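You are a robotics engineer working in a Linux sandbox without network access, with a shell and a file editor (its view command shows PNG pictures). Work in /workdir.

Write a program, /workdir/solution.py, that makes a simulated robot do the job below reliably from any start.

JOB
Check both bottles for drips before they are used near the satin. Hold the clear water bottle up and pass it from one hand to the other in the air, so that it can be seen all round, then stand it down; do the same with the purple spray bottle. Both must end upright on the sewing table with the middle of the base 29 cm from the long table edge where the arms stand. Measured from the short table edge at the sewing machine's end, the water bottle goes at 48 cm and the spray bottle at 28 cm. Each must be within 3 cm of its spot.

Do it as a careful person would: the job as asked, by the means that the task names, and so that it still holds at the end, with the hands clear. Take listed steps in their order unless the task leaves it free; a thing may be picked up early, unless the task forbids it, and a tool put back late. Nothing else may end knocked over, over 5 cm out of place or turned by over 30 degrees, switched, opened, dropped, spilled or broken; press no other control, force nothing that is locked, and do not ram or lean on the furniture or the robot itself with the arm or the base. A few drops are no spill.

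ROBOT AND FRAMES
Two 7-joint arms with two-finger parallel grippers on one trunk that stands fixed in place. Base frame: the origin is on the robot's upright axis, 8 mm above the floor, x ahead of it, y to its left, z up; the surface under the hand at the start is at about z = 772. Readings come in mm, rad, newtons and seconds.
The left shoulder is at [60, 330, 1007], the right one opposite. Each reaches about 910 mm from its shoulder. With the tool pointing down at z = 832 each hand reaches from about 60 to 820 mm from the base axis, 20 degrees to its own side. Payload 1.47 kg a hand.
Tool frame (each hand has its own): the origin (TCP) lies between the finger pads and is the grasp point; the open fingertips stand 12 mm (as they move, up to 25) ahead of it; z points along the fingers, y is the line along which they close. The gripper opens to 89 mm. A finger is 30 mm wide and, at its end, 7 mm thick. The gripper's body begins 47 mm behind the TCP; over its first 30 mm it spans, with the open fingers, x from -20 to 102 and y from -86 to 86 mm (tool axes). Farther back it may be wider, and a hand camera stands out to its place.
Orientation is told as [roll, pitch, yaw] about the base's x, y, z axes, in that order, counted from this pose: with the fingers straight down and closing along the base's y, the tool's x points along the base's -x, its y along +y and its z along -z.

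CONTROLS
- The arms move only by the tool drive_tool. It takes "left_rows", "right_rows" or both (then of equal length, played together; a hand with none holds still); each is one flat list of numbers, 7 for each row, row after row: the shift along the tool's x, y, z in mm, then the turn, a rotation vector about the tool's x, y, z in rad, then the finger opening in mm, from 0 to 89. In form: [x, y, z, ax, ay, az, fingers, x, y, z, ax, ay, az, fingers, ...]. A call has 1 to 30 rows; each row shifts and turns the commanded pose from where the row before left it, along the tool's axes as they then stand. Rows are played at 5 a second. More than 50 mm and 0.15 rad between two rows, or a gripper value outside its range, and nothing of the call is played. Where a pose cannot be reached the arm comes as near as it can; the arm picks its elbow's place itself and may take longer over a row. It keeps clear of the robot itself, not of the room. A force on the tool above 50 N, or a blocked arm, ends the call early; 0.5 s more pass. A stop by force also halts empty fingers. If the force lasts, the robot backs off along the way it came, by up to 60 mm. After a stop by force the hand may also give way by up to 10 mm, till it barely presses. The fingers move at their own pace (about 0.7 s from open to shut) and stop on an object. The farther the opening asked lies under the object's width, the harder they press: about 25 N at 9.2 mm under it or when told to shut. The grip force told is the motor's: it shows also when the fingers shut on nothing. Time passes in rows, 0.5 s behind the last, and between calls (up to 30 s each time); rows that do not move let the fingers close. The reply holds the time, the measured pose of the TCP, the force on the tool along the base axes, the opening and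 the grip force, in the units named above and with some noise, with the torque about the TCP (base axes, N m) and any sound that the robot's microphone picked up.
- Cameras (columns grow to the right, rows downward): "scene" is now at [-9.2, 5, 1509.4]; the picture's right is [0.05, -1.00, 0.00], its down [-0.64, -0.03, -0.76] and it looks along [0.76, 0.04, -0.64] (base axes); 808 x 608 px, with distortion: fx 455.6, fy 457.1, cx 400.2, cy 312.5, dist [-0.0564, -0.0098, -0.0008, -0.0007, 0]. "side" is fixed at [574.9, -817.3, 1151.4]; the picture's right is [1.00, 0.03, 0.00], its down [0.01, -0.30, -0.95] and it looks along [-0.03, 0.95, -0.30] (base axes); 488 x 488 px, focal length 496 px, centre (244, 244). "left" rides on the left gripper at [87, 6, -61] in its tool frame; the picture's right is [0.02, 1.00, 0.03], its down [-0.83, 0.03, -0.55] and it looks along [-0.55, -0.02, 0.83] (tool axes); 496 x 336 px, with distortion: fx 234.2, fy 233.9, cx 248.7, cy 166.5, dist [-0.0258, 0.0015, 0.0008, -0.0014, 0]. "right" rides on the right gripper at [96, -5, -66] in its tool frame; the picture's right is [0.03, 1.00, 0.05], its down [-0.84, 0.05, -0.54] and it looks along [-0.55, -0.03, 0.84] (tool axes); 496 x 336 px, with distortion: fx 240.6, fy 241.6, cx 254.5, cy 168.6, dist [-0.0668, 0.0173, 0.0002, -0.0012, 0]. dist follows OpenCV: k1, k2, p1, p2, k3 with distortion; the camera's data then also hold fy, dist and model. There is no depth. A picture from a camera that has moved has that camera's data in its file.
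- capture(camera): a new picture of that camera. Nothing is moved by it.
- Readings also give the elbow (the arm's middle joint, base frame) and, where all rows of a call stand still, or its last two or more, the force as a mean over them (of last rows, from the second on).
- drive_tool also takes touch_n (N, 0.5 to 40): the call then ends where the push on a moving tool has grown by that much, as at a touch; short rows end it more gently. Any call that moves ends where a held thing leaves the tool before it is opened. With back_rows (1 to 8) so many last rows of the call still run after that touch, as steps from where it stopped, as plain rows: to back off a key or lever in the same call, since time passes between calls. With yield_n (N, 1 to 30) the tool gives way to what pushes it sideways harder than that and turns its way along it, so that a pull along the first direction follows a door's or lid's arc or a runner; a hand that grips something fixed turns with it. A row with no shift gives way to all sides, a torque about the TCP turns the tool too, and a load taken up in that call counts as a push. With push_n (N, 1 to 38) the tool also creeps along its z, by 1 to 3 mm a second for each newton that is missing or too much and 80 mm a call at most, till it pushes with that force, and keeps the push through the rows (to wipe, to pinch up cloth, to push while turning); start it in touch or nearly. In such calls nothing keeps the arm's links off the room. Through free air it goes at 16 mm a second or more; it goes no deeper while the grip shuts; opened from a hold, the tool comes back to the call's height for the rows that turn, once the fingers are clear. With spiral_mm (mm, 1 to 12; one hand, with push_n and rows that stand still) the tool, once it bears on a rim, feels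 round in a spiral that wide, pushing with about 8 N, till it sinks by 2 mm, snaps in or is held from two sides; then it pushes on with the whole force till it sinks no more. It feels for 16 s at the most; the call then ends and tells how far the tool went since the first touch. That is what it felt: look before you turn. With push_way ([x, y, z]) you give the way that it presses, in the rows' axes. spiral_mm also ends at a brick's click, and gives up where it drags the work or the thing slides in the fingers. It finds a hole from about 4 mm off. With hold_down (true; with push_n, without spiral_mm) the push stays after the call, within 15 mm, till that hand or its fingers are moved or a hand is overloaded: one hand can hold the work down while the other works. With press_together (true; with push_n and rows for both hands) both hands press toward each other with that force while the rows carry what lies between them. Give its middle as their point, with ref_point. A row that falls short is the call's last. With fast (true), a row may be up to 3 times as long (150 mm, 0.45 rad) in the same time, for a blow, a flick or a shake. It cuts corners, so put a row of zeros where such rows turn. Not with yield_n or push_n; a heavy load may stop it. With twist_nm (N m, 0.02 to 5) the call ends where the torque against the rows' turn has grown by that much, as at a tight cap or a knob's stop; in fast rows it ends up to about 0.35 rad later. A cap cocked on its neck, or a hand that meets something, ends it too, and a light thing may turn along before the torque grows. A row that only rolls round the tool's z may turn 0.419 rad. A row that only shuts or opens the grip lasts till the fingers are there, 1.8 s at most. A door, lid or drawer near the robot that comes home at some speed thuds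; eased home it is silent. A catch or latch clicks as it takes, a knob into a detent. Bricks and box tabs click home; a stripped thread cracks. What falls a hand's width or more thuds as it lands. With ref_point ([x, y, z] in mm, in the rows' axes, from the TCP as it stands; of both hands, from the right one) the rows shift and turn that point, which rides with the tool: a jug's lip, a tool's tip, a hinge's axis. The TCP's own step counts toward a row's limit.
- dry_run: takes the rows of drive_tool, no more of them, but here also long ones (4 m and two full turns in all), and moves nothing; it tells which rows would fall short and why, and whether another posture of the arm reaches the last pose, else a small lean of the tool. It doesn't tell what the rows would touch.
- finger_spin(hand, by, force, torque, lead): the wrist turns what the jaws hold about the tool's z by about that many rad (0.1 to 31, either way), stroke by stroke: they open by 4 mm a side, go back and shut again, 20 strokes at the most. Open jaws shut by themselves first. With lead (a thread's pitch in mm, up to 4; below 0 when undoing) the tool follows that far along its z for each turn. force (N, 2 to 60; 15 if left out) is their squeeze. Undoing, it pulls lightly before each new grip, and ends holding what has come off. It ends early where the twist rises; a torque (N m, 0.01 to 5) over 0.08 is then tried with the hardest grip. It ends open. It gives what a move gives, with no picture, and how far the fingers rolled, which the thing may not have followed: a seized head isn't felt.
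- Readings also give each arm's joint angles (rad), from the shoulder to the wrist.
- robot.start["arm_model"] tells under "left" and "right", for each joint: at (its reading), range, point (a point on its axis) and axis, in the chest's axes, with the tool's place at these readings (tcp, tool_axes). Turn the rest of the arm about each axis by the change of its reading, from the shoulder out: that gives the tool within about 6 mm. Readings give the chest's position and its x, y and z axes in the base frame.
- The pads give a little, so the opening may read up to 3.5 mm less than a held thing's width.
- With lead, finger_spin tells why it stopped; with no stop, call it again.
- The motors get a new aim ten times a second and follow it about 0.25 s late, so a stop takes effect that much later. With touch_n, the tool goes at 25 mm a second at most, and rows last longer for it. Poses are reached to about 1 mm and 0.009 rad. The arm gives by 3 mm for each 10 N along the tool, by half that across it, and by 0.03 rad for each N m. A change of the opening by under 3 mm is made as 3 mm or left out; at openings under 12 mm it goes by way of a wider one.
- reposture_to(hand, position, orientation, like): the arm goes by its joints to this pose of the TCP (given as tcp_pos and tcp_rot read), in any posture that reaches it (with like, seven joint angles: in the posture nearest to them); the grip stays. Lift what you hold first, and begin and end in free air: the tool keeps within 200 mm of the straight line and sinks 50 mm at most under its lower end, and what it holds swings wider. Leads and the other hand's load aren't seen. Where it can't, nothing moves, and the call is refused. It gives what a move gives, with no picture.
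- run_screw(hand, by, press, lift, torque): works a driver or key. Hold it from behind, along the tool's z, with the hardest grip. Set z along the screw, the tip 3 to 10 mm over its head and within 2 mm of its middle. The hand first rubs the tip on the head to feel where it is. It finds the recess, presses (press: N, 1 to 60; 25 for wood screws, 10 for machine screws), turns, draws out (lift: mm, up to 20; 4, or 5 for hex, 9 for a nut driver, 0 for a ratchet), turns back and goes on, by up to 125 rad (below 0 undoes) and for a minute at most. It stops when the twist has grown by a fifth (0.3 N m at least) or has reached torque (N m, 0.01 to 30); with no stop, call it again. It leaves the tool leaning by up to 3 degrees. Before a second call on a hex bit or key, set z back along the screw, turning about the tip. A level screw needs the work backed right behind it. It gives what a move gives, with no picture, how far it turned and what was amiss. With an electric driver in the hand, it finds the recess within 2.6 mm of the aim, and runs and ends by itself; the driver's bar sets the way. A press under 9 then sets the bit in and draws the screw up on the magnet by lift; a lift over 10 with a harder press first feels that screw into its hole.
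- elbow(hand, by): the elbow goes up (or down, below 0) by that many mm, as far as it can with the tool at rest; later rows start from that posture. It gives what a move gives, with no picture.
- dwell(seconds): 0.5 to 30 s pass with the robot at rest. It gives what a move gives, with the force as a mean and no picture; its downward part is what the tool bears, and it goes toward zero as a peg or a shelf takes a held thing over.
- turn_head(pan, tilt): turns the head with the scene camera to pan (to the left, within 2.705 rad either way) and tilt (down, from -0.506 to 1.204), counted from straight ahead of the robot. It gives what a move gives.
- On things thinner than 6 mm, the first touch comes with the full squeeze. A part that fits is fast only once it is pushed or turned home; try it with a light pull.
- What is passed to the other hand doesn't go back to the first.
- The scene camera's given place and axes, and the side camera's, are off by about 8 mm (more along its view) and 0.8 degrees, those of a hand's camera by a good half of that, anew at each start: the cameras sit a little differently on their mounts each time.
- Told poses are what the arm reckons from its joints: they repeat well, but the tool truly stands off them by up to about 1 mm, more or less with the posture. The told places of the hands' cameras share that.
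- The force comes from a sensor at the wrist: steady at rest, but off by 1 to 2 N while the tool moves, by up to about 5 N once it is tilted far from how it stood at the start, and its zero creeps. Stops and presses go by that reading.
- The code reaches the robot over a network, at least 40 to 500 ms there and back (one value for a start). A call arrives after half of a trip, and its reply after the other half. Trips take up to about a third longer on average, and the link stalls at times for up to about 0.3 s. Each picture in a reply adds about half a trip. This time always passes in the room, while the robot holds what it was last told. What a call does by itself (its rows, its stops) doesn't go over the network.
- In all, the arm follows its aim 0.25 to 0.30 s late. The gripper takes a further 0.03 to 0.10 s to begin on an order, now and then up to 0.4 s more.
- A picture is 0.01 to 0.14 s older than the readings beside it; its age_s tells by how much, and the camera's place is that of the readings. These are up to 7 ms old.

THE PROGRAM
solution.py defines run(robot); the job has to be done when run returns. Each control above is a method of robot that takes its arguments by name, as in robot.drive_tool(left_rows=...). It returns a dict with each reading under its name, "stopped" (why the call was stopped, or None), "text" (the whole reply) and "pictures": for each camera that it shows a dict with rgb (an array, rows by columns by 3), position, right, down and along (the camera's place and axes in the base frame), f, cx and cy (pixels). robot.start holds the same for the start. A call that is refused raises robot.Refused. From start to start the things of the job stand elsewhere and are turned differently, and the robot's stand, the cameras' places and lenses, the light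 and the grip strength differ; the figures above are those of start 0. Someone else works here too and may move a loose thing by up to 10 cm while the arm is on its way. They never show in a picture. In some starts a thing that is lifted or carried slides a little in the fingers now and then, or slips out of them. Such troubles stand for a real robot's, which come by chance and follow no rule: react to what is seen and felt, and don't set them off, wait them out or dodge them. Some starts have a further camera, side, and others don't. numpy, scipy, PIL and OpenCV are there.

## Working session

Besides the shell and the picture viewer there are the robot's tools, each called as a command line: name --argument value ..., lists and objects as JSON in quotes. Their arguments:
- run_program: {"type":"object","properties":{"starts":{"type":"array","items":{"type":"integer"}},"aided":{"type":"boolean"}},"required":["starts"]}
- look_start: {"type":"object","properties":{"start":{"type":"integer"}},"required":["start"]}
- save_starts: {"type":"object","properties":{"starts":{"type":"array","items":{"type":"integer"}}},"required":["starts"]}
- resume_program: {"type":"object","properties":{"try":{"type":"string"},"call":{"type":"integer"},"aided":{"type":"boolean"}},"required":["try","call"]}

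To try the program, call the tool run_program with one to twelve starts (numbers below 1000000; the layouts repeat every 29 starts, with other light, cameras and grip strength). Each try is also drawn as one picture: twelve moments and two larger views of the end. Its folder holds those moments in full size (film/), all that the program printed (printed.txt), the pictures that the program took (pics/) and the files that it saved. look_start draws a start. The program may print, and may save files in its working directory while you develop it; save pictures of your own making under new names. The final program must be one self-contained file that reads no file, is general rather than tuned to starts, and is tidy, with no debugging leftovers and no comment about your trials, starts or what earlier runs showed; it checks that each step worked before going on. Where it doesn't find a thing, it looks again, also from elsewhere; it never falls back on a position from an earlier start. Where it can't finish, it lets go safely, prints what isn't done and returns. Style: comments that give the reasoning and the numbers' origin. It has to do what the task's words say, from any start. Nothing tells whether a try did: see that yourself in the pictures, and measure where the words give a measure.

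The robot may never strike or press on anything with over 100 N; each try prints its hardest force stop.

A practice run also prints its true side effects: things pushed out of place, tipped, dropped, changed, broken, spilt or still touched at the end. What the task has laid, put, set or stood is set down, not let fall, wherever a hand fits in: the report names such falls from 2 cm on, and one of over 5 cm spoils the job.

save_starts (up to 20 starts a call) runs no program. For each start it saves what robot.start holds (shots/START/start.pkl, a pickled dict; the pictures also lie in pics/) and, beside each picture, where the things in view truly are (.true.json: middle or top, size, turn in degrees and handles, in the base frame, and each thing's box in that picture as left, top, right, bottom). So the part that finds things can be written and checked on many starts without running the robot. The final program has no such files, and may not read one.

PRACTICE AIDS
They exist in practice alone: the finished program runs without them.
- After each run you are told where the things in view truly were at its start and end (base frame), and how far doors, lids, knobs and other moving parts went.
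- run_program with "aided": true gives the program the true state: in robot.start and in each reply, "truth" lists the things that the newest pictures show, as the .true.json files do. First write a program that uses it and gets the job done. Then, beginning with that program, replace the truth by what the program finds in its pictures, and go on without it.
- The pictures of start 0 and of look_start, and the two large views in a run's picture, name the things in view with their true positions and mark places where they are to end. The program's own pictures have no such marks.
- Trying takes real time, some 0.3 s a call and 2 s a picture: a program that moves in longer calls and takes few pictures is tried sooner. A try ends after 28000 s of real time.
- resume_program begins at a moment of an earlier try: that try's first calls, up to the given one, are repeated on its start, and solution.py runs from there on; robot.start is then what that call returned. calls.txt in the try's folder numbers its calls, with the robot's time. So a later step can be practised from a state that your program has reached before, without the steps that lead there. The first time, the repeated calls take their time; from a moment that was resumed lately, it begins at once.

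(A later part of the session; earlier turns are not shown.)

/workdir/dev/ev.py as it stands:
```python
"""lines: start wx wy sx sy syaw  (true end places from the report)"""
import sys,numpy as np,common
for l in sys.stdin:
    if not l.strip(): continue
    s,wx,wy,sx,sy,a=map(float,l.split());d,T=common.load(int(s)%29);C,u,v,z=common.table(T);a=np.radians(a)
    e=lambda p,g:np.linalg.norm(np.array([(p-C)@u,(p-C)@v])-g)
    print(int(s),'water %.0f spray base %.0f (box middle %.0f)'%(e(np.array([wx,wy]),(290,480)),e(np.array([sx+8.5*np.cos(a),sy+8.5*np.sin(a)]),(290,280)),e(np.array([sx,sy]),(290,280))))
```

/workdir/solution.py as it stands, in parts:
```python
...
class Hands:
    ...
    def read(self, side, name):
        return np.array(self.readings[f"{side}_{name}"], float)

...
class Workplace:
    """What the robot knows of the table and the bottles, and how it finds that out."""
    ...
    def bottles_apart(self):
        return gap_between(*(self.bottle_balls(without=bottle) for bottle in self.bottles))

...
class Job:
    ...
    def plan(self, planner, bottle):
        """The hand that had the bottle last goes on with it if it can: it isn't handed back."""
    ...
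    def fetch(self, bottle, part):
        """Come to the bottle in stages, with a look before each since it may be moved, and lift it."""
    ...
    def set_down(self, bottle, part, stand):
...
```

View /workdir/runs/024_start3002/film.png

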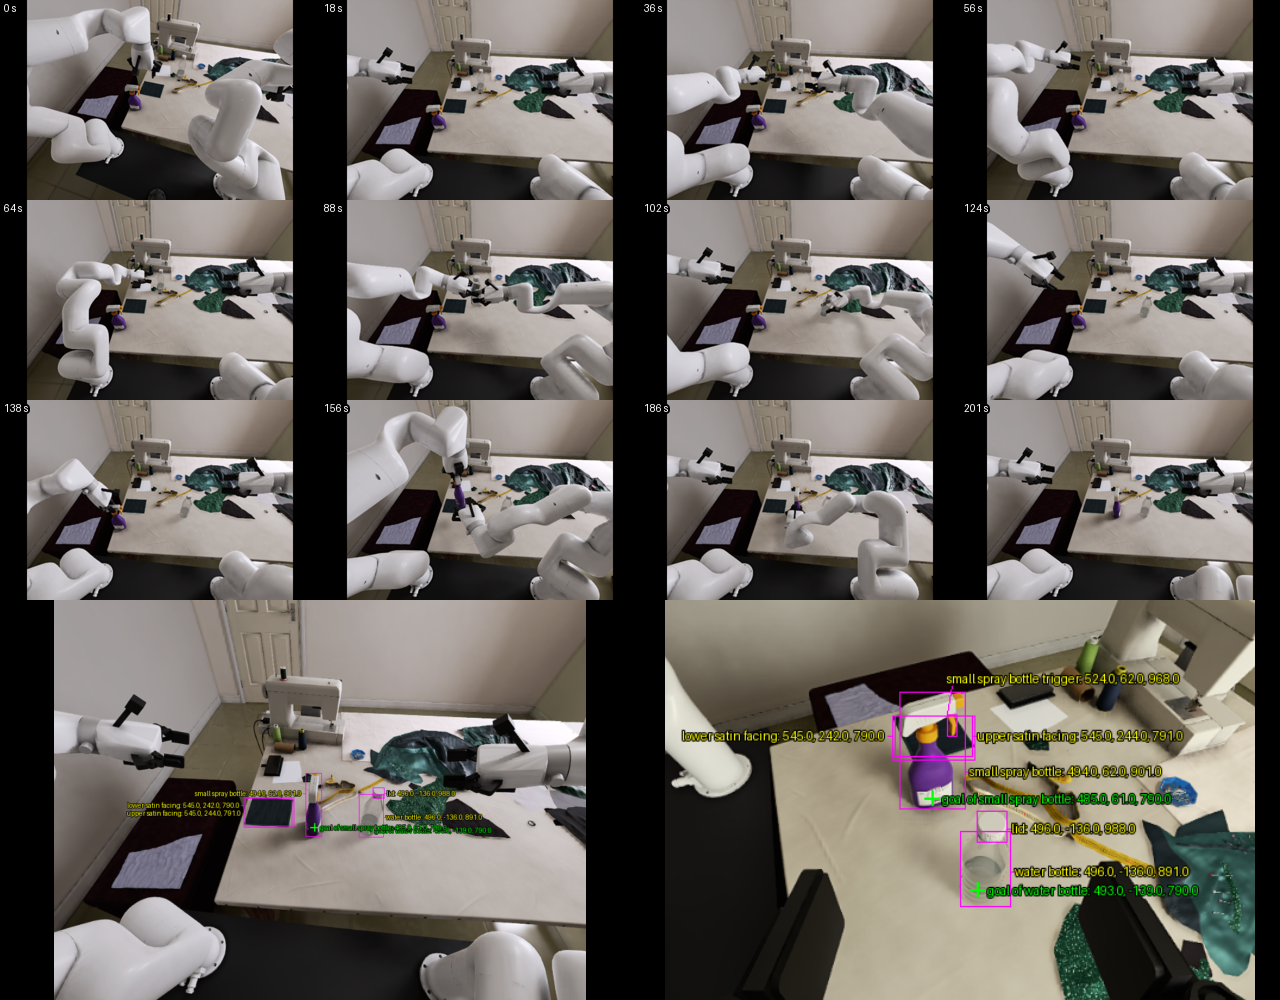

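run_program --starts '[3012,3013,3014,3015,3016,3017,3018,3019,3020,3021,3022,3023]'

```text
start 3012: the program ran to its end; ended at 161 s after 109 calls; force stops 0; side effects: none; picture: runs/025_start3012/film.png
truly, at the start (base frame, mm): water bottle middle [842.0, 96.0, 880.0], turned 90.0 degrees; table behind the tape measure top [594.0, 11.0, 779.0], turned 90.0 degrees; small spray bottle middle [513.0, 109.0, 888.0], turned 90.0 degrees; small spray bottle trigger middle [513.0, 79.0, 954.0], turned to -0.0 degrees (shut 0.0, open 20.0); upper satin facing middle [648.0, 291.0, 779.0], its own corners [[711.0, 210.0, 779.0], [712.0, 372.0, 779.0], [584.0, 373.0, 779.0], [583.0, 211.0, 779.0]], 100% lying open; lower satin facing middle [648.0, 289.0, 779.0], its own corners [[717.0, 204.0, 779.0], [718.0, 374.0, 779.0], [579.0, 375.0, 779.0], [577.0, 205.0, 779.0]], 100% lying open
truly, at the end (base frame, mm): water bottle middle [582.0, -88.0, 880.0], turned 74.0 degrees; table behind the tape measure top [594.0, 11.0, 779.0], turned 90.0 degrees; small spray bottle middle [581.0, 109.0, 888.0], turned 75.0 degrees; lid middle [582.0, -88.0, 977.0], turned 74.0 degrees; small spray bottle trigger middle [573.0, 80.0, 954.0], turned to -0.0 degrees (shut 0.0, open 20.0)
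truly, parts that move: small spray bottle trigger turns from 0 (shut) to 20 (open) degrees: -0 at the start, -0 to -0 on the way, -0 at the end
The water bottle was passed and is on its spot.
The spray bottle was passed and is on its spot.

start 3013: the program ran to its end; ended at 182 s after 119 calls; force stops 0; side effects: none; picture: runs/025_start3013/film.png
truly, at the start (base frame, mm): water bottle middle [790.0, 134.0, 884.0], turned 94.0 degrees; table behind the tape measure top [549.0, 31.0, 783.0], turned 94.0 degrees; small spray bottle middle [480.0, 226.0, 892.0], turned 94.0 degrees; small spray bottle trigger middle [482.0, 196.0, 959.0], turned to -0.0 degrees (shut 0.0, open 20.0); upper satin facing middle [580.0, 314.0, 784.0], its own corners [[650.0, 238.0, 784.0], [638.0, 399.0, 784.0], [510.0, 390.0, 784.0], [522.0, 229.0, 784.0]], 100% lying open; lower satin facing middle [581.0, 312.0, 783.0], its own corners [[656.0, 232.0, 783.0], [643.0, 402.0, 783.0], [505.0, 392.0, 783.0], [517.0, 223.0, 783.0]], 100% lying open; tape measure middle [746.0, -1.0, 788.0], its own corners [[959.0, -237.0, 786.0], [812.0, 91.0, 783.0], [810.0, 91.0, 802.0], [949.0, -253.0, 784.0]], 79% lying open; lid middle [790.0, 134.0, 981.0], turned 94.0 degrees
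truly, at the end (base frame, mm): water bottle middle [543.0, -67.0, 884.0], turned 105.0 degrees; table behind the tape measure top [549.0, 31.0, 783.0], turned 94.0 degrees; small spray bottle middle [536.0, 134.0, 892.0], turned -165.0 degrees; lid middle [543.0, -67.0, 981.0], turned 105.0 degrees; small spray bottle trigger middle [565.0, 142.0, 959.0], turned to -0.0 degrees (shut 0.0, open 20.0); upper satin facing middle [580.0, 314.0, 784.0], its own corners [[650.0, 238.0, 784.0], [638.0, 399.0, 784.0], [510.0, 390.0, 784.0], [522.0, 229.0, 784.0]], 100% lying open; lower satin facing middle [581.0, 312.0, 783.0], its own corners [[656.0, 232.0, 783.0], [643.0, 402.0, 783.0], [505.0, 392.0, 783.0], [517.0, 223.0, 783.0]], 100% lying open
truly, parts that move: small spray bottle trigger turns from 0 (shut) to 20 (open) degrees: -0 at the start, -0 to -0 on the way, -0 at the end; presser foot lever turns from 0 (shut) to 50 (open) degrees: 0 at the start, 0 to 0 on the way, 0 at the end
The water bottle was passed and is on its spot.
The spray bottle was passed and is on its spot.

start 3014: the program ran to its end; ended at 273 s after 143 calls; force stops 0; side effects: none; picture: runs/025_start3014/film.png
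truly, at the start (base frame, mm): water bottle middle [773.0, -4.0, 882.0], turned 90.0 degrees; table behind the tape measure top [526.0, -90.0, 780.0], turned 90.0 degrees; small spray bottle middle [481.0, 45.0, 895.0], turned 90.0 degrees; small spray bottle trigger middle [481.0, 13.0, 964.0], turned to -0.0 degrees (shut 0.0, open 20.0); upper satin facing middle [578.0, 190.0, 781.0], its own corners [[642.0, 109.0, 781.0], [641.0, 271.0, 781.0], [514.0, 271.0, 781.0], [514.0, 110.0, 781.0]], 100% lying open; lower satin facing middle [578.0, 188.0, 781.0], its own corners [[647.0, 103.0, 781.0], [647.0, 273.0, 781.0], [508.0, 274.0, 781.0], [508.0, 104.0, 781.0]], 100% lying open; lid middle [773.0, -4.0, 979.0], turned 90.0 degrees; dark trimming middle [728.0, -4.0, 781.0], its own corners [[735.0, -15.0, 781.0], [730.0, 12.0, 781.0], [718.0, 1.0, 781.0], [718.0, -12.0, 781.0]], 100% lying open; glitter trimming middle [779.0, 52.0, 782.0], its own corners [[790.0, 25.0, 781.0], [810.0, 64.0, 781.0], [754.0, 73.0, 781.0], [752.0, 44.0, 781.0]], 100% lying open
truly, at the end (base frame, mm): water bottle middle [514.0, -189.0, 882.0], turned 75.0 degrees; table behind the tape measure top [526.0, -90.0, 780.0], turned 90.0 degrees; small spray bottle middle [520.0, 12.0, 895.0], turned 180.0 degrees; lid middle [514.0, -189.0, 979.0], turned 75.0 degrees; small spray bottle trigger middle [552.0, 12.0, 964.0], turned to -0.0 degrees (shut 0.0, open 20.0)
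truly, parts that move: small spray bottle trigger turns from 0 (shut) to 20 (open) degrees: -0 at the start, -0 to -0 on the way, -0 at the end; handwheel turns from 0 (shut) to 360 (open) degrees: 0 at the start, 0 to 0 on the way, 0 at the end
With the spray bottle: the left hand stopped in row 7 (left hand): the held thing left the tool; the commanded pose is now the measured one.
The water bottle was passed and is on its spot.
The spray bottle was passed and is on its spot.

start 3015: the program ran to its end; ended at 184 s after 121 calls; force stops 0; side effects: none; picture: runs/025_start3015/film.png
truly, at the start (base frame, mm): water bottle middle [741.0, 122.0, 883.0], turned 90.0 degrees; table behind the tape measure top [494.0, 35.0, 782.0], turned 90.0 degrees; small spray bottle middle [285.0, 152.0, 893.0], turned 90.0 degrees; small spray bottle trigger middle [285.0, 122.0, 961.0], turned to -0.0 degrees (shut 0.0, open 20.0); upper satin facing middle [545.0, 315.0, 783.0], its own corners [[609.0, 235.0, 783.0], [608.0, 397.0, 783.0], [480.0, 396.0, 783.0], [481.0, 234.0, 783.0]], 100% lying open; lower satin facing middle [545.0, 314.0, 782.0], its own corners [[615.0, 229.0, 782.0], [614.0, 399.0, 782.0], [474.0, 398.0, 782.0], [475.0, 229.0, 782.0]], 100% lying open; lid middle [741.0, 122.0, 980.0], turned 90.0 degrees; tape measure middle [689.0, -10.0, 787.0], its own corners [[886.0, -260.0, 785.0], [761.0, 77.0, 782.0], [759.0, 78.0, 801.0], [875.0, -275.0, 783.0]], 79% lying open
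truly, at the end (base frame, mm): water bottle middle [481.0, -60.0, 883.0], turned 107.0 degrees; table behind the tape measure top [494.0, 35.0, 782.0], turned 90.0 degrees; small spray bottle middle [478.0, 128.0, 893.0], turned 59.0 degrees; lid middle [481.0, -60.0, 980.0], turned 107.0 degrees; small spray bottle trigger middle [462.0, 102.0, 961.0], turned to -0.0 degrees (shut 0.0, open 20.0); upper satin facing middle [545.0, 315.0, 783.0], its own corners [[609.0, 235.0, 783.0], [608.0, 397.0, 783.0], [480.0, 396.0, 783.0], [481.0, 234.0, 783.0]], 100% lying open; lower satin facing middle [545.0, 314.0, 782.0], its own corners [[615.0, 229.0, 782.0], [614.0, 399.0, 782.0], [474.0, 398.0, 782.0], [475.0, 229.0, 782.0]], 100% lying open
truly, parts that move: small spray bottle trigger turns from 0 (shut) to 20 (open) degrees: -0 at the start, -0 to -0 on the way, -0 at the end; presser foot lever turns from 0 (shut) to 50 (open) degrees: 0 at the start, 0 to 0 on the way, 0 at the end
The water bottle was passed and is on its spot.
The spray bottle was passed and is on its spot.

start 3016: the program ran to its end; ended at 195 s after 122 calls; force stops 0; side effects: none; picture: runs/025_start3016/film.png
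truly, at the start (base frame, mm): water bottle middle [830.0, -18.0, 873.0], turned 83.0 degrees; table behind the tape measure top [574.0, -75.0, 772.0], turned 83.0 degrees; small spray bottle middle [455.0, 199.0, 889.0], turned 83.0 degrees; small spray bottle trigger middle [451.0, 167.0, 959.0], turned to -0.0 degrees (shut 0.0, open 20.0); tape measure middle [762.0, -143.0, 777.0], its own corners [[927.0, -415.0, 775.0], [844.0, -65.0, 772.0], [842.0, -64.0, 791.0], [914.0, -429.0, 773.0]], 79% lying open; lower satin facing middle [658.0, 195.0, 772.0], its own corners [[717.0, 103.0, 772.0], [736.0, 272.0, 772.0], [598.0, 288.0, 772.0], [579.0, 119.0, 772.0]], 100% lying open; upper satin facing middle [658.0, 197.0, 773.0], its own corners [[712.0, 109.0, 773.0], [730.0, 270.0, 773.0], [604.0, 285.0, 773.0], [585.0, 124.0, 773.0]], 100% lying open; lid middle [830.0, -18.0, 970.0], turned 83.0 degrees
truly, at the end (base frame, mm): water bottle middle [550.0, -170.0, 873.0], turned -1.0 degrees; table behind the tape measure top [574.0, -75.0, 772.0], turned 83.0 degrees; small spray bottle middle [573.0, 19.0, 889.0], turned 75.0 degrees; lid middle [550.0, -170.0, 970.0], turned -1.0 degrees; small spray bottle trigger middle [565.0, -12.0, 959.0], turned to -0.0 degrees (shut 0.0, open 20.0)
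truly, parts that move: small spray bottle trigger turns from 0 (shut) to 20 (open) degrees: -0 at the start, -0 to -0 on the way, -0 at the end
The water bottle was passed and is on its spot.
The spray bottle was passed and is on its spot.

start 3017: the program ran to its end; ended at 190 s after 124 calls; force stops 0; side effects: none; picture: runs/025_start3017/film.png
truly, at the start (base frame, mm): water bottle middle [820.0, 20.0, 884.0], turned 83.0 degrees; table behind the tape measure top [565.0, -36.0, 783.0], turned 83.0 degrees; small spray bottle middle [485.0, 250.0, 902.0], turned 83.0 degrees; small spray bottle trigger middle [481.0, 218.0, 974.0], turned to -0.0 degrees (shut 0.0, open 20.0); upper satin facing middle [649.0, 236.0, 784.0], its own corners [[703.0, 148.0, 784.0], [722.0, 309.0, 784.0], [595.0, 324.0, 784.0], [576.0, 163.0, 784.0]], 100% lying open; lower satin facing middle [649.0, 234.0, 783.0], its own corners [[708.0, 141.0, 783.0], [728.0, 310.0, 783.0], [590.0, 327.0, 783.0], [570.0, 158.0, 783.0]], 100% lying open; lid middle [820.0, 20.0, 981.0], turned 83.0 degrees
truly, at the end (base frame, mm): water bottle middle [540.0, -131.0, 884.0], turned 8.0 degrees; table behind the tape measure top [565.0, -36.0, 783.0], turned 83.0 degrees; small spray bottle middle [570.0, 64.0, 902.0], turned 150.0 degrees; lid middle [540.0, -131.0, 981.0], turned 8.0 degrees; small spray bottle trigger middle [598.0, 48.0, 974.0], turned to -0.0 degrees (shut 0.0, open 20.0)
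truly, parts that move: small spray bottle trigger turns from 0 (shut) to 20 (open) degrees: -0 at the start, -0 to -0 on the way, -0 at the end; presser foot lever turns from 0 (shut) to 50 (open) degrees: 0 at the start, 0 to 0 on the way, 0 at the end
The water bottle was passed and is on its spot.
The spray bottle was passed and is on its spot.

start 3018: the program ran to its end; ended at 174 s after 114 calls; force stops 0; side effects: none; picture: runs/025_start3018/film.png
truly, at the start (base frame, mm): water bottle middle [775.0, 24.0, 872.0], turned 91.0 degrees; table behind the tape measure top [529.0, -65.0, 770.0], turned 91.0 degrees; small spray bottle middle [500.0, 34.0, 890.0], turned 91.0 degrees; small spray bottle trigger middle [501.0, 1.0, 962.0], turned to -0.0 degrees (shut 0.0, open 20.0); upper satin facing middle [577.0, 216.0, 771.0], its own corners [[642.0, 136.0, 771.0], [639.0, 298.0, 771.0], [512.0, 296.0, 771.0], [514.0, 134.0, 771.0]], 100% lying open; lower satin facing middle [577.0, 214.0, 771.0], its own corners [[647.0, 130.0, 771.0], [645.0, 300.0, 771.0], [506.0, 298.0, 771.0], [508.0, 129.0, 771.0]], 100% lying open; lid middle [775.0, 24.0, 969.0], turned 91.0 degrees; tape measure middle [724.0, -108.0, 776.0], its own corners [[922.0, -357.0, 773.0], [795.0, -21.0, 770.0], [793.0, -20.0, 789.0], [911.0, -372.0, 772.0]], 79% lying open
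truly, at the end (base frame, mm): water bottle middle [517.0, -164.0, 872.0], turned 101.0 degrees; table behind the tape measure top [529.0, -65.0, 770.0], turned 91.0 degrees; small spray bottle middle [510.0, 27.0, 890.0], turned 60.0 degrees; lid middle [517.0, -164.0, 969.0], turned 101.0 degrees; small spray bottle trigger middle [493.0, -1.0, 962.0], turned to -0.0 degrees (shut 0.0, open 20.0)
truly, parts that move: small spray bottle trigger turns from 0 (shut) to 20 (open) degrees: -0 at the start, -0 to -0 on the way, -0 at the end; presser foot lever turns from 0 (shut) to 50 (open) degrees: 0 at the start, 0 to 0 on the way, 0 at the end
The water bottle was passed and is on its spot.
The spray bottle was passed and is on its spot.

start 3019: the program ran to its end; ended at 195 s after 118 calls; force stops 0; side effects: none; picture: runs/025_start3019/film.png
truly, at the start (base frame, mm): water bottle middle [759.0, -8.0, 872.0], turned 87.0 degrees; table behind the tape measure top [507.0, -78.0, 770.0], turned 87.0 degrees; small spray bottle middle [464.0, 224.0, 881.0], turned 87.0 degrees; small spray bottle trigger middle [463.0, 194.0, 948.0], turned to -0.0 degrees (shut 0.0, open 20.0); upper satin facing middle [576.0, 198.0, 771.0], its own corners [[635.0, 113.0, 771.0], [644.0, 275.0, 771.0], [517.0, 283.0, 771.0], [507.0, 121.0, 771.0]], 100% lying open; lower satin facing middle [576.0, 196.0, 771.0], its own corners [[640.0, 107.0, 771.0], [650.0, 277.0, 771.0], [511.0, 286.0, 771.0], [501.0, 116.0, 771.0]], 100% lying open; tape measure middle [698.0, -136.0, 776.0], its own corners [[878.0, -398.0, 774.0], [776.0, -54.0, 771.0], [774.0, -53.0, 790.0], [866.0, -413.0, 772.0]], 79% lying open; lid middle [759.0, -8.0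, 969.0], turned 87.0 degrees; dark trimming middle [714.0, -5.0, 771.0], its own corners [[720.0, -16.0, 771.0], [717.0, 11.0, 771.0], [705.0, 1.0, 771.0], [703.0, -12.0, 771.0]], 100% lying open; glitter edged snippet middle [720.0, -418.0, 771.0], its own corners [[722.0, -448.0, 771.0], [747.0, -409.0, 771.0], [695.0, -409.0, 771.0], [703.0, -440.0, 771.0]], 100% lying open; glitter sleeve piece middle [667.0, -496.0, 772.0], its own corners [[787.0, -767.0, 773.0], [784.0, -544.0, 771.0], [538.0, -311.0, 771.0], [516.0, -464.0, 773.0]], 100% lying open; glitter trimming middle [768.0, 49.0, 772.0], its own corners [[777.0, 20.0, 771.0], [800.0, 59.0, 771.0], [744.0, 71.0, 771.0], [741.0, 42.0, 771.0]], 100% lying open
truly, at the end (base frame, mm): water bottle middle [489.0, -176.0, 872.0], turned 11.0 degrees; table behind the tape measure top [507.0, -78.0, 770.0], turned 87.0 degrees; small spray bottle middle [497.0, 16.0, 881.0], turned 60.0 degrees; lid middle [489.0, -176.0, 969.0], turned 11.0 degrees; small spray bottle trigger middle [482.0, -10.0, 948.0], turned to -0.0 degrees (shut 0.0, open 20.0)
truly, parts that move: small spray bottle trigger turns from 0 (shut) to 20 (open) degrees: -0 at the start, -0 to -0 on the way, -0 at the end; presser foot lever turns from 0 (shut) to 50 (open) degrees: 0 at the start, 0 to 0 on the way, 0 at the end
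The water bottle was passed and is on its spot.
The spray bottle was passed and is on its spot.

start 3020: the program ran to its end; ended at 178 s after 118 calls; force stops 0; side effects: none; picture: runs/025_start3020/film.png
truly, at the start (base frame, mm): water bottle middle [845.0, 184.0, 872.0], turned 92.0 degrees; table behind the tape measure top [601.0, 92.0, 771.0], turned 92.0 degrees; small spray bottle middle [359.0, 371.0, 878.0], turned 92.0 degrees; small spray bottle trigger middle [359.0, 341.0, 943.0], turned to -0.0 degrees (shut 0.0, open 20.0); upper satin facing middle [644.0, 373.0, 772.0], its own corners [[711.0, 294.0, 772.0], [705.0, 456.0, 772.0], [578.0, 452.0, 772.0], [583.0, 291.0, 772.0]], 100% lying open; lower satin facing middle [645.0, 371.0, 771.0], its own corners [[716.0, 288.0, 771.0], [711.0, 458.0, 771.0], [572.0, 454.0, 771.0], [577.0, 285.0, 771.0]], 100% lying open; tape measure middle [796.0, 51.0, 776.0], its own corners [[999.0, -194.0, 774.0], [866.0, 140.0, 771.0], [864.0, 141.0, 790.0], [988.0, -210.0, 772.0]], 79% lying open; lid middle [845.0, 184.0, 969.0], turned 92.0 degrees; dark trimming middle [800.0, 183.0, 771.0], its own corners [[807.0, 172.0, 771.0], [801.0, 199.0, 771.0], [790.0, 188.0, 771.0], [790.0, 176.0, 771.0]], 100% lying open
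truly, at the end (base frame, mm): water bottle middle [591.0, -9.0, 872.0], turned 46.0 degrees; table behind the tape measure top [601.0, 92.0, 771.0], turned 92.0 degrees; small spray bottle middle [592.0, 192.0, 878.0], turned 180.0 degrees; small spray bottle trigger middle [621.0, 192.0, 943.0], turned to -0.0 degrees (shut 0.0, open 20.0); lid middle [591.0, -9.0, 969.0], turned 46.0 degrees
truly, parts that move: small spray bottle trigger turns from 0 (shut) to 20 (open) degrees: -0 at the start, -0 to -0 on the way, -0 at the end; presser foot lever turns from 0 (shut) to 50 (open) degrees: 0 at the start, 0 to 0 on the way, 0 at the end
The water bottle was passed and is on its spot.
The spray bottle was passed and is on its spot.

start 3021: the program ran to its end; ended at 242 s after 137 calls; force stops 0; side effects: none; picture: runs/025_start3021/film.png
truly, at the start (base frame, mm): water bottle middle [808.0, 19.0, 888.0], turned 89.0 degrees; table behind the tape measure top [558.0, -62.0, 786.0], turned 89.0 degrees; small spray bottle middle [428.0, 173.0, 899.0], turned 89.0 degrees; small spray bottle trigger middle [428.0, 143.0, 967.0], turned to -0.0 degrees (shut 0.0, open 20.0); upper satin facing middle [616.0, 217.0, 787.0], its own corners [[678.0, 135.0, 787.0], [681.0, 297.0, 787.0], [554.0, 300.0, 787.0], [550.0, 138.0, 787.0]], 100% lying open; lower satin facing middle [616.0, 215.0, 786.0], its own corners [[684.0, 129.0, 786.0], [687.0, 299.0, 786.0], [548.0, 302.0, 786.0], [544.0, 132.0, 786.0]], 100% lying open; tape measure middle [752.0, -112.0, 792.0], its own corners [[942.0, -367.0, 789.0], [826.0, -26.0, 786.0], [824.0, -26.0, 805.0], [930.0, -381.0, 788.0]], 79% lying open
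truly, at the end (base frame, mm): water bottle middle [543.0, -159.0, 888.0], turned 88.0 degrees; table behind the tape measure top [558.0, -62.0, 786.0], turned 89.0 degrees; small spray bottle middle [545.0, 33.0, 899.0], turned 75.0 degrees; lid middle [543.0, -159.0, 985.0], turned 88.0 degrees; small spray bottle trigger middle [537.0, 4.0, 967.0], turned to -0.0 degrees (shut 0.0, open 20.0)
truly, parts that move: small spray bottle trigger turns from 0 (shut) to 20 (open) degrees: -0 at the start, -0 to -0 on the way, -0 at the end; presser foot slides from 0 (shut) to 8 (open) mm: 0 at the start, 0 to 0 on the way, 0 at the end; presser foot lever turns from 0 (shut) to 50 (open) degrees: 0 at the start, 0 to 0 on the way, 0 at the end
With the spray bottle: the right hand stopped in row 6 (right hand): the held thing left the tool; the commanded pose is now the measured one.
The water bottle was passed and is on its spot.
The spray bottle was passed and is on its spot.

start 3022: the program ran to its end; ended at 167 s after 114 calls; force stops 0; side effects: none; picture: runs/025_start3022/film.png
truly, at the start (base frame, mm): water bottle middle [805.0, 110.0, 878.0], turned 93.0 degrees; table behind the tape measure top [563.0, 9.0, 777.0], turned 93.0 degrees; small spray bottle middle [474.0, 145.0, 894.0], turned 93.0 degrees; small spray bottle trigger middle [476.0, 113.0, 965.0], turned to -0.0 degrees (shut 0.0, open 20.0); upper satin facing middle [598.0, 292.0, 777.0], its own corners [[667.0, 215.0, 777.0], [657.0, 377.0, 777.0], [530.0, 369.0, 777.0], [539.0, 208.0, 777.0]], 100% lying open; lower satin facing middle [599.0, 290.0, 777.0], its own corners [[673.0, 209.0, 777.0], [663.0, 379.0, 777.0], [524.0, 371.0, 777.0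], [534.0, 202.0, 777.0]], 100% lying open; lid middle [805.0, 110.0, 975.0], turned 93.0 degrees; tape measure middle [760.0, -25.0, 782.0], its own corners [[970.0, -264.0, 780.0], [827.0, 66.0, 777.0], [825.0, 67.0, 796.0], [959.0, -280.0, 778.0]], 79% lying open
truly, at the end (base frame, mm): water bottle middle [556.0, -89.0, 878.0], turned 89.0 degrees; table behind the tape measure top [563.0, 9.0, 777.0], turned 93.0 degrees; small spray bottle middle [544.0, 104.0, 894.0], turned 91.0 degrees; lid middle [556.0, -89.0, 975.0], turned 89.0 degrees; small spray bottle trigger middle [544.0, 72.0, 965.0], turned to -0.0 degrees (shut 0.0, open 20.0); upper satin facing middle [598.0, 292.0, 777.0], its own corners [[667.0, 215.0, 777.0], [657.0, 377.0, 777.0], [530.0, 369.0, 777.0], [539.0, 208.0, 777.0]], 100% lying open; lower satin facing middle [599.0, 290.0, 777.0], its own corners [[673.0, 209.0, 777.0], [663.0, 379.0, 777.0], [524.0, 371.0, 777.0], [534.0, 202.0, 777.0]], 100% lying open
truly, parts that move: small spray bottle trigger turns from 0 (shut) to 20 (open) degrees: -0 at the start, -0 to -0 on the way, -0 at the end; presser foot slides from 0 (shut) to 8 (open) mm: 0 at the start, 0 to 0 on the way, 0 at the end; presser foot lever turns from 0 (shut) to 50 (open) degrees: 0 at the start, 0 to 0 on the way, 0 at the end
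The water bottle was passed and is on its spot.
The spray bottle was passed and is on its spot.

start 3023: the program ran to its end; ended at 182 s after 111 calls; force stops 0; side effects: none; picture: runs/025_start3023/film.png
truly, at the start (base frame, mm): water bottle middle [797.0, -14.0, 875.0], turned 87.0 degrees; table behind the tape measure top [546.0, -89.0, 774.0], turned 87.0 degrees; small spray bottle middle [364.0, 193.0, 884.0], turned 87.0 degrees; small spray bottle trigger middle [362.0, 163.0, 951.0], turned to -0.0 degrees (shut 0.0, open 20.0); upper satin facing middle [611.0, 189.0, 774.0], its own corners [[671.0, 105.0, 774.0], [677.0, 267.0, 774.0], [550.0, 273.0, 774.0], [543.0, 111.0, 774.0]], 100% lying open; lower satin facing middle [611.0, 187.0, 774.0], its own corners [[676.0, 99.0, 774.0], [683.0, 269.0, 774.0], [545.0, 275.0, 774.0], [537.0, 106.0, 774.0]], 100% lying open
truly, at the end (base frame, mm): water bottle middle [529.0, -185.0, 875.0], turned 72.0 degrees; table behind the tape measure top [546.0, -89.0, 774.0], turned 87.0 degrees; small spray bottle middle [536.0, 7.0, 884.0], turned 75.0 degrees; lid middle [529.0, -185.0, 972.0], turned 72.0 degrees; small spray bottle trigger middle [528.0, -22.0, 951.0], turned to -0.0 degrees (shut 0.0, open 20.0)
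truly, parts that move: small spray bottle trigger turns from 0 (shut) to 20 (open) degrees: -0 at the start, -0 to -0 on the way, -0 at the end; presser foot lever turns from 0 (shut) to 50 (open) degrees: 0 at the start, 0 to 0 on the way, 0 at the end
The water bottle was passed and is on its spot.
The spray bottle was passed and is on its spot.
```

```bash
cd /workdir/dev && python ev.py <<'E'
3012 582 -88 581 109 75
3013 543 -67 536 134 -165
3014 514 -189 520 12 180
3015 481 -60 478 128 59
3016 550 -170 573 19 75
3017 540 -131 570 64 150
3018 517 -164 510 27 60
3019 489 -176 497 16 60
3020 591 -9 592 192 180
3021 543 -159 545 33 75
3022 556 -89 544 104 91
3023 529 -185 536 7 75
E
cd ..; ls runs/025_start3014 runs/025_start3014/pics | head -90 | tr '\n' ' '; echo; cut -c1-110 runs/025_start3014/calls.txt | sed -n 88,125p; echo; cut -c1-110 runs/025_start3021/calls.txt | tail -65 | head -30
```

```text
3012 water 3 spray base 7 (box middle 2)
3013 water 3 spray base 2 (box middle 10)
3014 water 3 spray base 2 (box middle 9)
3015 water 5 spray base 3 (box middle 7)
3016 water 3 spray base 4 (box middle 7)
3017 water 3 spray base 3 (box middle 7)
3018 water 2 spray base 1 (box middle 8)
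3019 water 3 spray base 3 (box middle 7)
3020 water 2 spray base 1 (box middle 8)
3021 water 3 spray base 3 (box middle 5)
3022 water 2 spray base 4 (box middle 5)
3023 water 4 spray base 4 (box middle 5)
runs/025_start3014: calls.txt film film.png pics printed.txt solution.py  runs/025_start3014/pics: 000_left.json 000_left.png 000_right.json 000_right.png 000_scene.json 000_scene.png 000_side.json 000_side.png 010_scene.json 010_scene.png 011_left.json 011_left.png 012_right.json 012_right.png 016_left.json 016_left.png 019_right.json 019_right.png 026_left.json 026_left.png 027_right.json 027_right.png 033_scene.json 033_scene.png 034_left.json 034_left.png 035_right.json 035_right.png 042_scene.json 042_scene.png 043_left.json 043_left.png 044_right.json 044_right.png 047_scene.json 047_scene.png 048_left.json 048_left.png 049_right.json 049_right.png 059_scene.json 059_scene.png 060_left.json 060_left.png 061_right.json 061_right.png 075_scene.json 075_scene.png 076_left.json 076_left.png 077_right.json 077_right.png 089_scene.json 089_scene.png 090_left.json 090_left.png 091_right.json 091_right.png 095_scene.json 095_scene.png 096_left.json 096_left.png 097_right.json 097_right.png 099_scene.json 099_scene.png 100_left.json 100_left.png 101_right.json 101_right.png 111_scene.json 111_scene.png 112_left.json 112_left.png 113_right.json 113_right.png 133_scene.json 133_scene.png 134_left.json 134_left.png 135_right.json 
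88 167.8 s reposture_to
89 169.5 s reposture_to
90 171.3 s reposture_to
91 171.7 s capture
92 172.3 s capture
93 172.8 s capture
94 175.4 s dwell
95 178.0 s drive_tool
96 179.9 s drive_tool
97 181.8 s drive_tool
98 184.3 s drive_tool
99 186.4 s reposture_to
100 188.3 s reposture_to
101 190.6 s drive_tool
102 192.2 s dwell
103 193.5 s drive_tool
104 194.8 s drive_tool
105 197.8 s drive_tool
106 201.1 s drive_tool
107 203.2 s drive_tool
108 205.0 s reposture_to
109 206.7 s reposture_to
110 207.0 s capture
111 207.7 s capture
112 208.2 s capture
113 215.1 s reposture_to
114 217.0 s reposture_to
115 219.5 s reposture_to
116 219.9 s capture
117 220.5 s capture
118 221.1 s capture
119 226.4 s drive_tool
120 226.8 s capture
121 227.4 s capture
122 228.0 s capture
123 233.3 s drive_tool
124 235.4 s drive_tool
125 238.4 s drive_tool

73 127.2 s reposture_to
74 129.1 s reposture_to
75 130.9 s reposture_to
76 131.2 s capture
77 131.7 s capture
78 132.1 s capture
79 138.0 s drive_tool
80 138.3 s capture
81 138.8 s capture
82 139.2 s capture
83 144.2 s drive_tool
84 146.2 s drive_tool
85 148.1 s drive_tool
86 149.5 s dwell
87 152.0 s drive_tool
88 154.3 s drive_tool
89 156.3 s drive_tool
90 158.3 s reposture_to
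91 160.9 s reposture_to
92 162.8 s reposture_to
93 163.1 s capture
94 163.7 s capture
95 164.1 s capture
96 172.4 s reposture_to
97 174.0 s reposture_to
98 174.3 s capture
99 174.8 s capture
100 175.3 s capture
101 181.0 s drive_tool
102 181.3 s capture
```

View /workdir/runs/025_start3014/film.png

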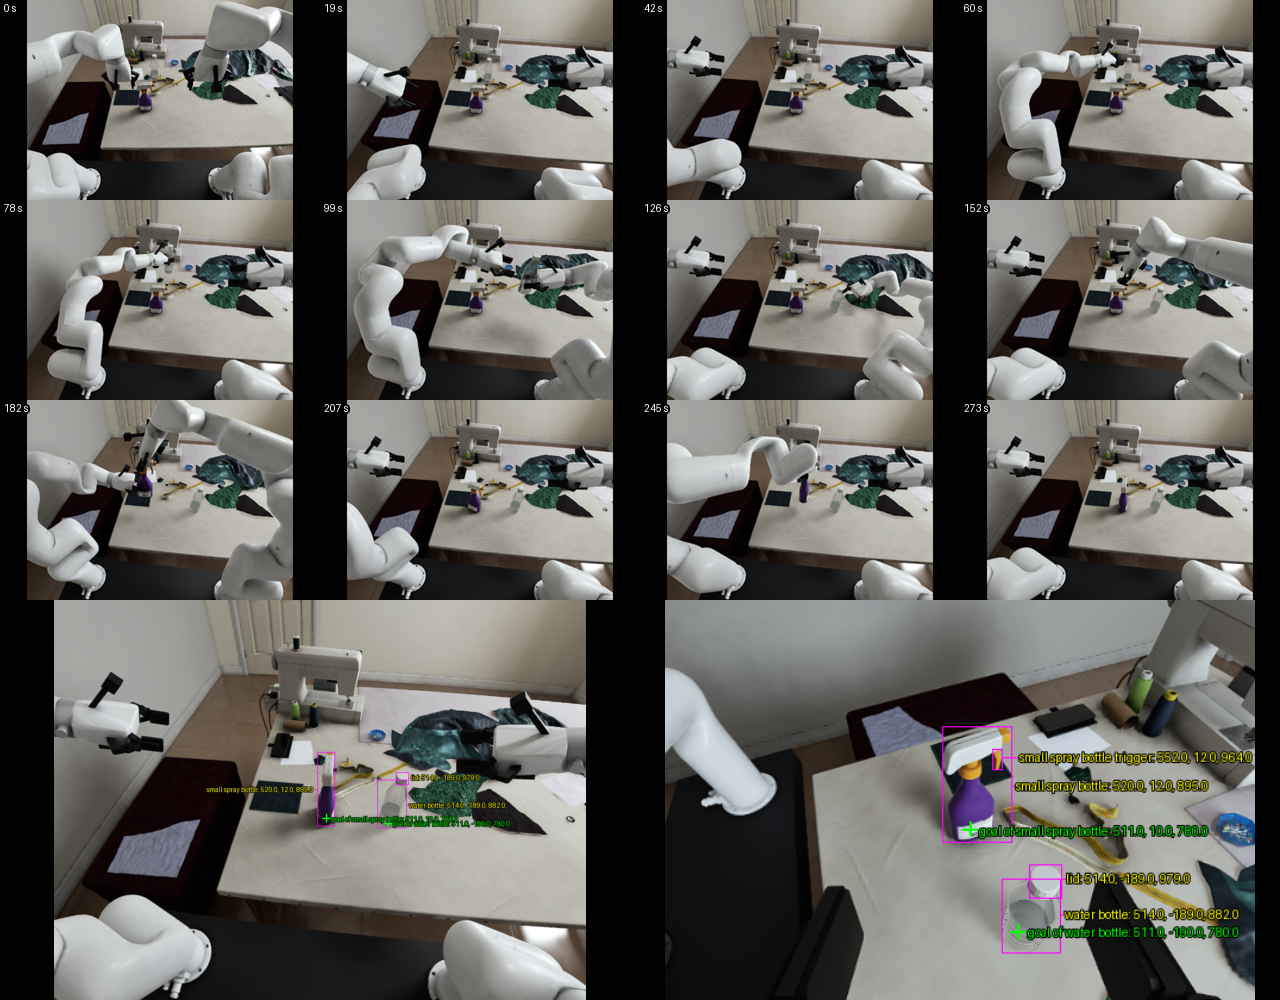

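View /workdir/runs/025_start3021/film.png

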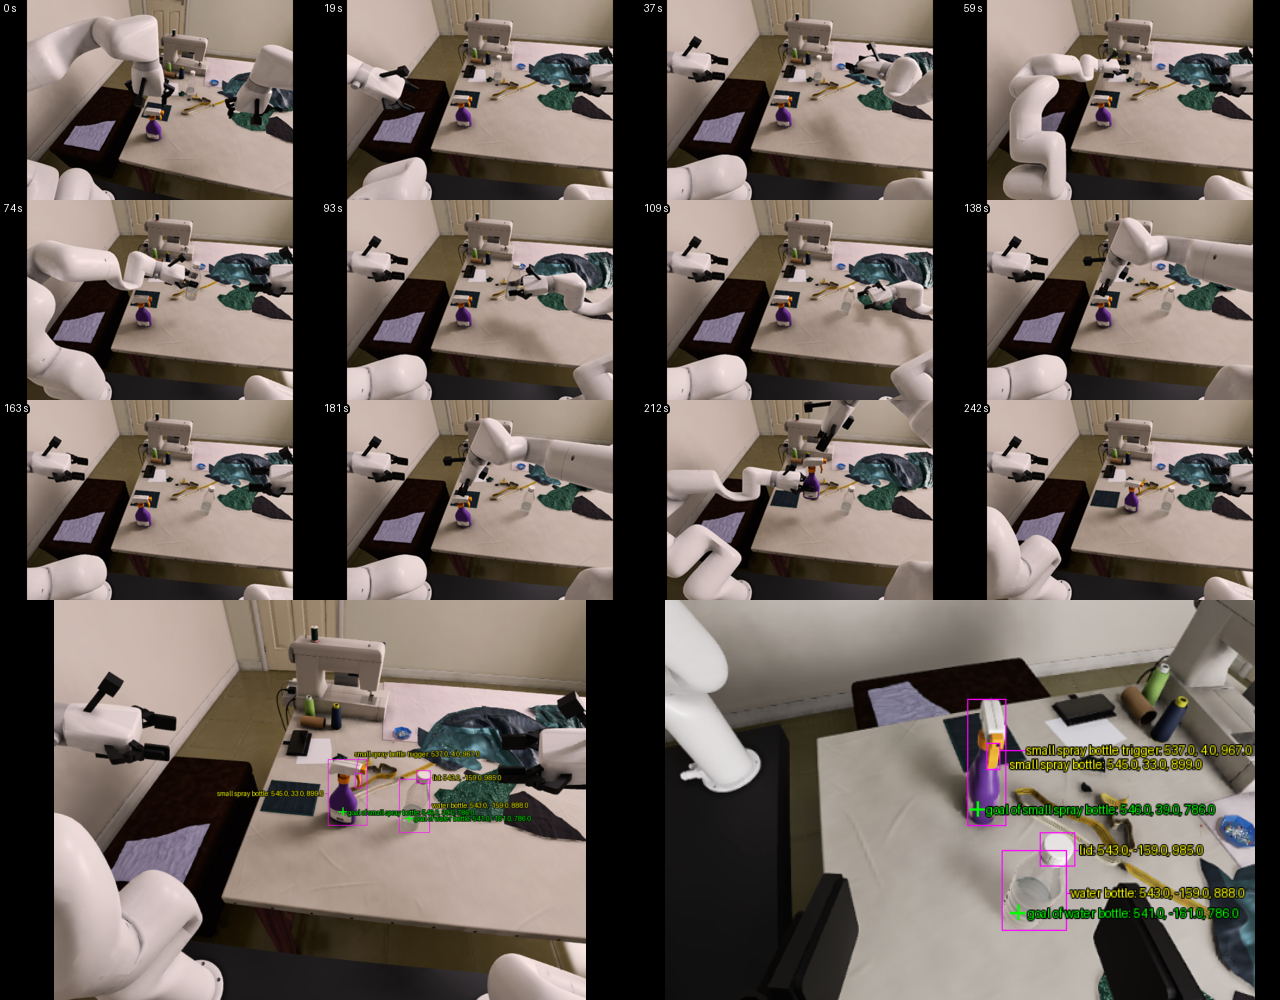

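```bash
cd /workdir/dev && cat > knock3.py <<'E'


def _force():
    # 1: the water bottle is "not seen" in the first three looks of the first round
    sight = Workplace.sight; n = [0]
    def blind(s, b, views, fallen):
        if b.name[0] == 'w' and n[0] < 3:
            n[0] += 1; print('  TEST blind', len(views)); return None
        return sight(s, b, views, fallen)
    Workplace.sight = blind
    # 2: before the spray bottle, the water bottle is stood aside
    adv = Job.advance; done = set()
    def advance(s, b):
        if b.name[0] == 's' and 'aside' not in done:
            done.add('aside'); w = s.place.bottles[0]
            print('  TEST aside, apart', round(float(s.place.bottles_apart())))
            part, end = s.plan(plan_aside, w)
            s.fetch(w, part); s.set_down(w, part, end); return
        adv(s, b)
    Job.advance = advance
    # 3: the first opening at the spray bottle's release fails, so that it comes along
    leave = Job.leave
    def stuck(s, side, b):
        if b.name[0] == 's' and side in s.holds and 'hook' not in done:
            done.add('hook'); real = s.hands.fingers; drive = s.hands.drive
            def skip(*a): s.hands.fingers = real; print('  TEST stays shut')
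            def skip2(*a, **k): s.hands.drive = drive
            s.hands.fingers, s.hands.drive = skip, skip2
        leave(s, side, b)
    Job.leave = stuck
_force()
E
cat ../src/*.py knock3.py > ../solution.py && python -c "import ast;ast.parse(open('../solution.py').read())"
```

```text
(no output)
```

run_program --starts '[3003,3015,3020]' --aided true

```text
start 3003: the program ran to its end; ended at 349 s after 223 calls; force stops 0; side effects: linen spray was dropped, not set down; small spray bottle was let fall 9 cm into its place; picture: runs/026_start3003/film.png
truly, at the start (base frame, mm): water bottle middle [845.0, 31.0, 875.0], turned 88.0 degrees; table behind the tape measure top [595.0, -46.0, 774.0], turned 88.0 degrees; small spray bottle middle [457.0, 294.0, 892.0], turned 88.0 degrees; small spray bottle trigger middle [456.0, 262.0, 963.0], turned to -0.0 degrees (shut 0.0, open 20.0); upper satin facing middle [657.0, 232.0, 775.0], its own corners [[718.0, 149.0, 775.0], [723.0, 311.0, 775.0], [595.0, 315.0, 775.0], [590.0, 154.0, 775.0]], 100% lying open; lower satin facing middle [657.0, 230.0, 774.0], its own corners [[723.0, 143.0, 774.0], [729.0, 313.0, 774.0], [590.0, 318.0, 774.0], [584.0, 148.0, 774.0]], 100% lying open
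truly, at the end (base frame, mm): water bottle middle [579.0, -142.0, 875.0], turned -28.0 degrees; table behind the tape measure top [595.0, -46.0, 774.0], turned 88.0 degrees; small spray bottle middle [593.0, 56.0, 892.0], turned 150.0 degrees; lid middle [579.0, -142.0, 972.0], turned -28.0 degrees; small spray bottle trigger middle [621.0, 39.0, 963.0], turned to -0.0 degrees (shut 0.0, open 20.0)
truly, parts that move: small spray bottle trigger turns from 0 (shut) to 20 (open) degrees: -0 at the start, -0 to -0 on the way, -0 at the end; presser foot lever turns from 0 (shut) to 50 (open) degrees: 0 at the start, 0 to 0 on the way, 0 at the end
  TEST blind 3
  TEST blind 5
  TEST blind 5
  TEST aside, apart 378
  TEST stays shut
The water bottle was passed and is on its spot.
The spray bottle was passed and is on its spot.

start 3015: the program ran to its end; ended at 323 s after 205 calls; force stops 0; side effects: linen spray was dropped, not set down; small spray bottle was let fall 10 cm into its place; picture: runs/026_start3015/film.png
truly, at the start (base frame, mm): water bottle middle [741.0, 122.0, 883.0], turned 90.0 degrees; table behind the tape measure top [494.0, 35.0, 782.0], turned 90.0 degrees; small spray bottle middle [285.0, 152.0, 893.0], turned 90.0 degrees; small spray bottle trigger middle [285.0, 122.0, 961.0], turned to -0.0 degrees (shut 0.0, open 20.0); upper satin facing middle [545.0, 315.0, 783.0], its own corners [[609.0, 235.0, 783.0], [608.0, 397.0, 783.0], [480.0, 396.0, 783.0], [481.0, 234.0, 783.0]], 100% lying open; lower satin facing middle [545.0, 314.0, 782.0], its own corners [[615.0, 229.0, 782.0], [614.0, 399.0, 782.0], [474.0, 398.0, 782.0], [475.0, 229.0, 782.0]], 100% lying open; lid middle [741.0,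 122.0, 980.0], turned 90.0 degrees; tape measure middle [689.0, -10.0, 787.0], its own corners [[886.0, -260.0, 785.0], [761.0, 77.0, 782.0], [759.0, 78.0, 801.0], [875.0, -275.0, 783.0]], 79% lying open
truly, at the end (base frame, mm): water bottle middle [483.0, -64.0, 883.0], turned 71.0 degrees; table behind the tape measure top [494.0, 35.0, 782.0], turned 90.0 degrees; small spray bottle middle [483.0, 130.0, 893.0], turned 91.0 degrees; lid middle [483.0, -64.0, 980.0], turned 71.0 degrees; small spray bottle trigger middle [484.0, 99.0, 961.0], turned to -0.0 degrees (shut 0.0, open 20.0); upper satin facing middle [545.0, 315.0, 783.0], its own corners [[609.0, 235.0, 783.0], [608.0, 397.0, 783.0], [480.0, 396.0, 783.0], [481.0, 234.0, 783.0]], 100% lying open; lower satin facing middle [545.0, 314.0, 782.0], its own corners [[615.0, 229.0, 782.0], [614.0, 399.0, 782.0], [474.0, 398.0, 782.0], [475.0, 229.0, 782.0]], 100% lying open
truly, parts that move: small spray bottle trigger turns from 0 (shut) to 20 (open) degrees: -0 at the start, -0 to -0 on the way, -0 at the end; presser foot lever turns from 0 (shut) to 50 (open) degrees: 0 at the start, 0 to 0 on the way, 0 at the end
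  TEST blind 3
  TEST blind 5
  TEST blind 5
  TEST aside, apart 220
  TEST stays shut
The water bottle was passed and is on its spot.
The spray bottle was passed and is on its spot.

start 3020: the program ran to its end; ended at 361 s after 224 calls; force stops 0; side effects: none; picture: runs/026_start3020/film.png
truly, at the start (base frame, mm): water bottle middle [845.0, 184.0, 872.0], turned 92.0 degrees; table behind the tape measure top [601.0, 92.0, 771.0], turned 92.0 degrees; small spray bottle middle [359.0, 371.0, 878.0], turned 92.0 degrees; small spray bottle trigger middle [359.0, 341.0, 943.0], turned to -0.0 degrees (shut 0.0, open 20.0); upper satin facing middle [644.0, 373.0, 772.0], its own corners [[711.0, 294.0, 772.0], [705.0, 456.0, 772.0], [578.0, 452.0, 772.0], [583.0, 291.0, 772.0]], 100% lying open; lower satin facing middle [645.0, 371.0, 771.0], its own corners [[716.0, 288.0, 771.0], [711.0, 458.0, 771.0], [572.0, 454.0, 771.0], [577.0, 285.0, 771.0]], 100% lying open; tape measure middle [796.0, 51.0, 776.0], its own corners [[999.0, -194.0, 774.0], [866.0, 140.0, 771.0], [864.0, 141.0, 790.0], [988.0, -210.0, 772.0]], 79% lying open; lid middle [845.0, 184.0, 969.0], turned 92.0 degrees; dark trimming middle [800.0, 183.0, 771.0], its own corners [[807.0, 172.0, 771.0], [801.0, 199.0, 771.0], [790.0, 188.0, 771.0], [790.0, 176.0, 771.0]], 100% lying open
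truly, at the end (base frame, mm): water bottle middle [591.0, -6.0, 872.0], turned 36.0 degrees; table behind the tape measure top [601.0, 92.0, 771.0], turned 92.0 degrees; small spray bottle middle [591.0, 191.0, 878.0], turned 165.0 degrees; small spray bottle trigger middle [619.0, 183.0, 943.0], turned to -0.0 degrees (shut 0.0, open 20.0); lid middle [591.0, -6.0, 969.0], turned 36.0 degrees
truly, parts that move: small spray bottle trigger turns from 0 (shut) to 20 (open) degrees: -0 at the start, -0 to -0 on the way, -0 at the end; presser foot lever turns from 0 (shut) to 50 (open) degrees: 0 at the start, 0 to 0 on the way, 0 at the end
  TEST blind 3
  TEST blind 5
  TEST blind 5
  TEST aside, apart 371
With the spray bottle: the left hand stopped in row 11 (left hand): the held thing left the tool; the commanded pose is now the measured one.
  TEST stays shut
The water bottle was passed and is on its spot.
The spray bottle was passed and is on its spot.
```

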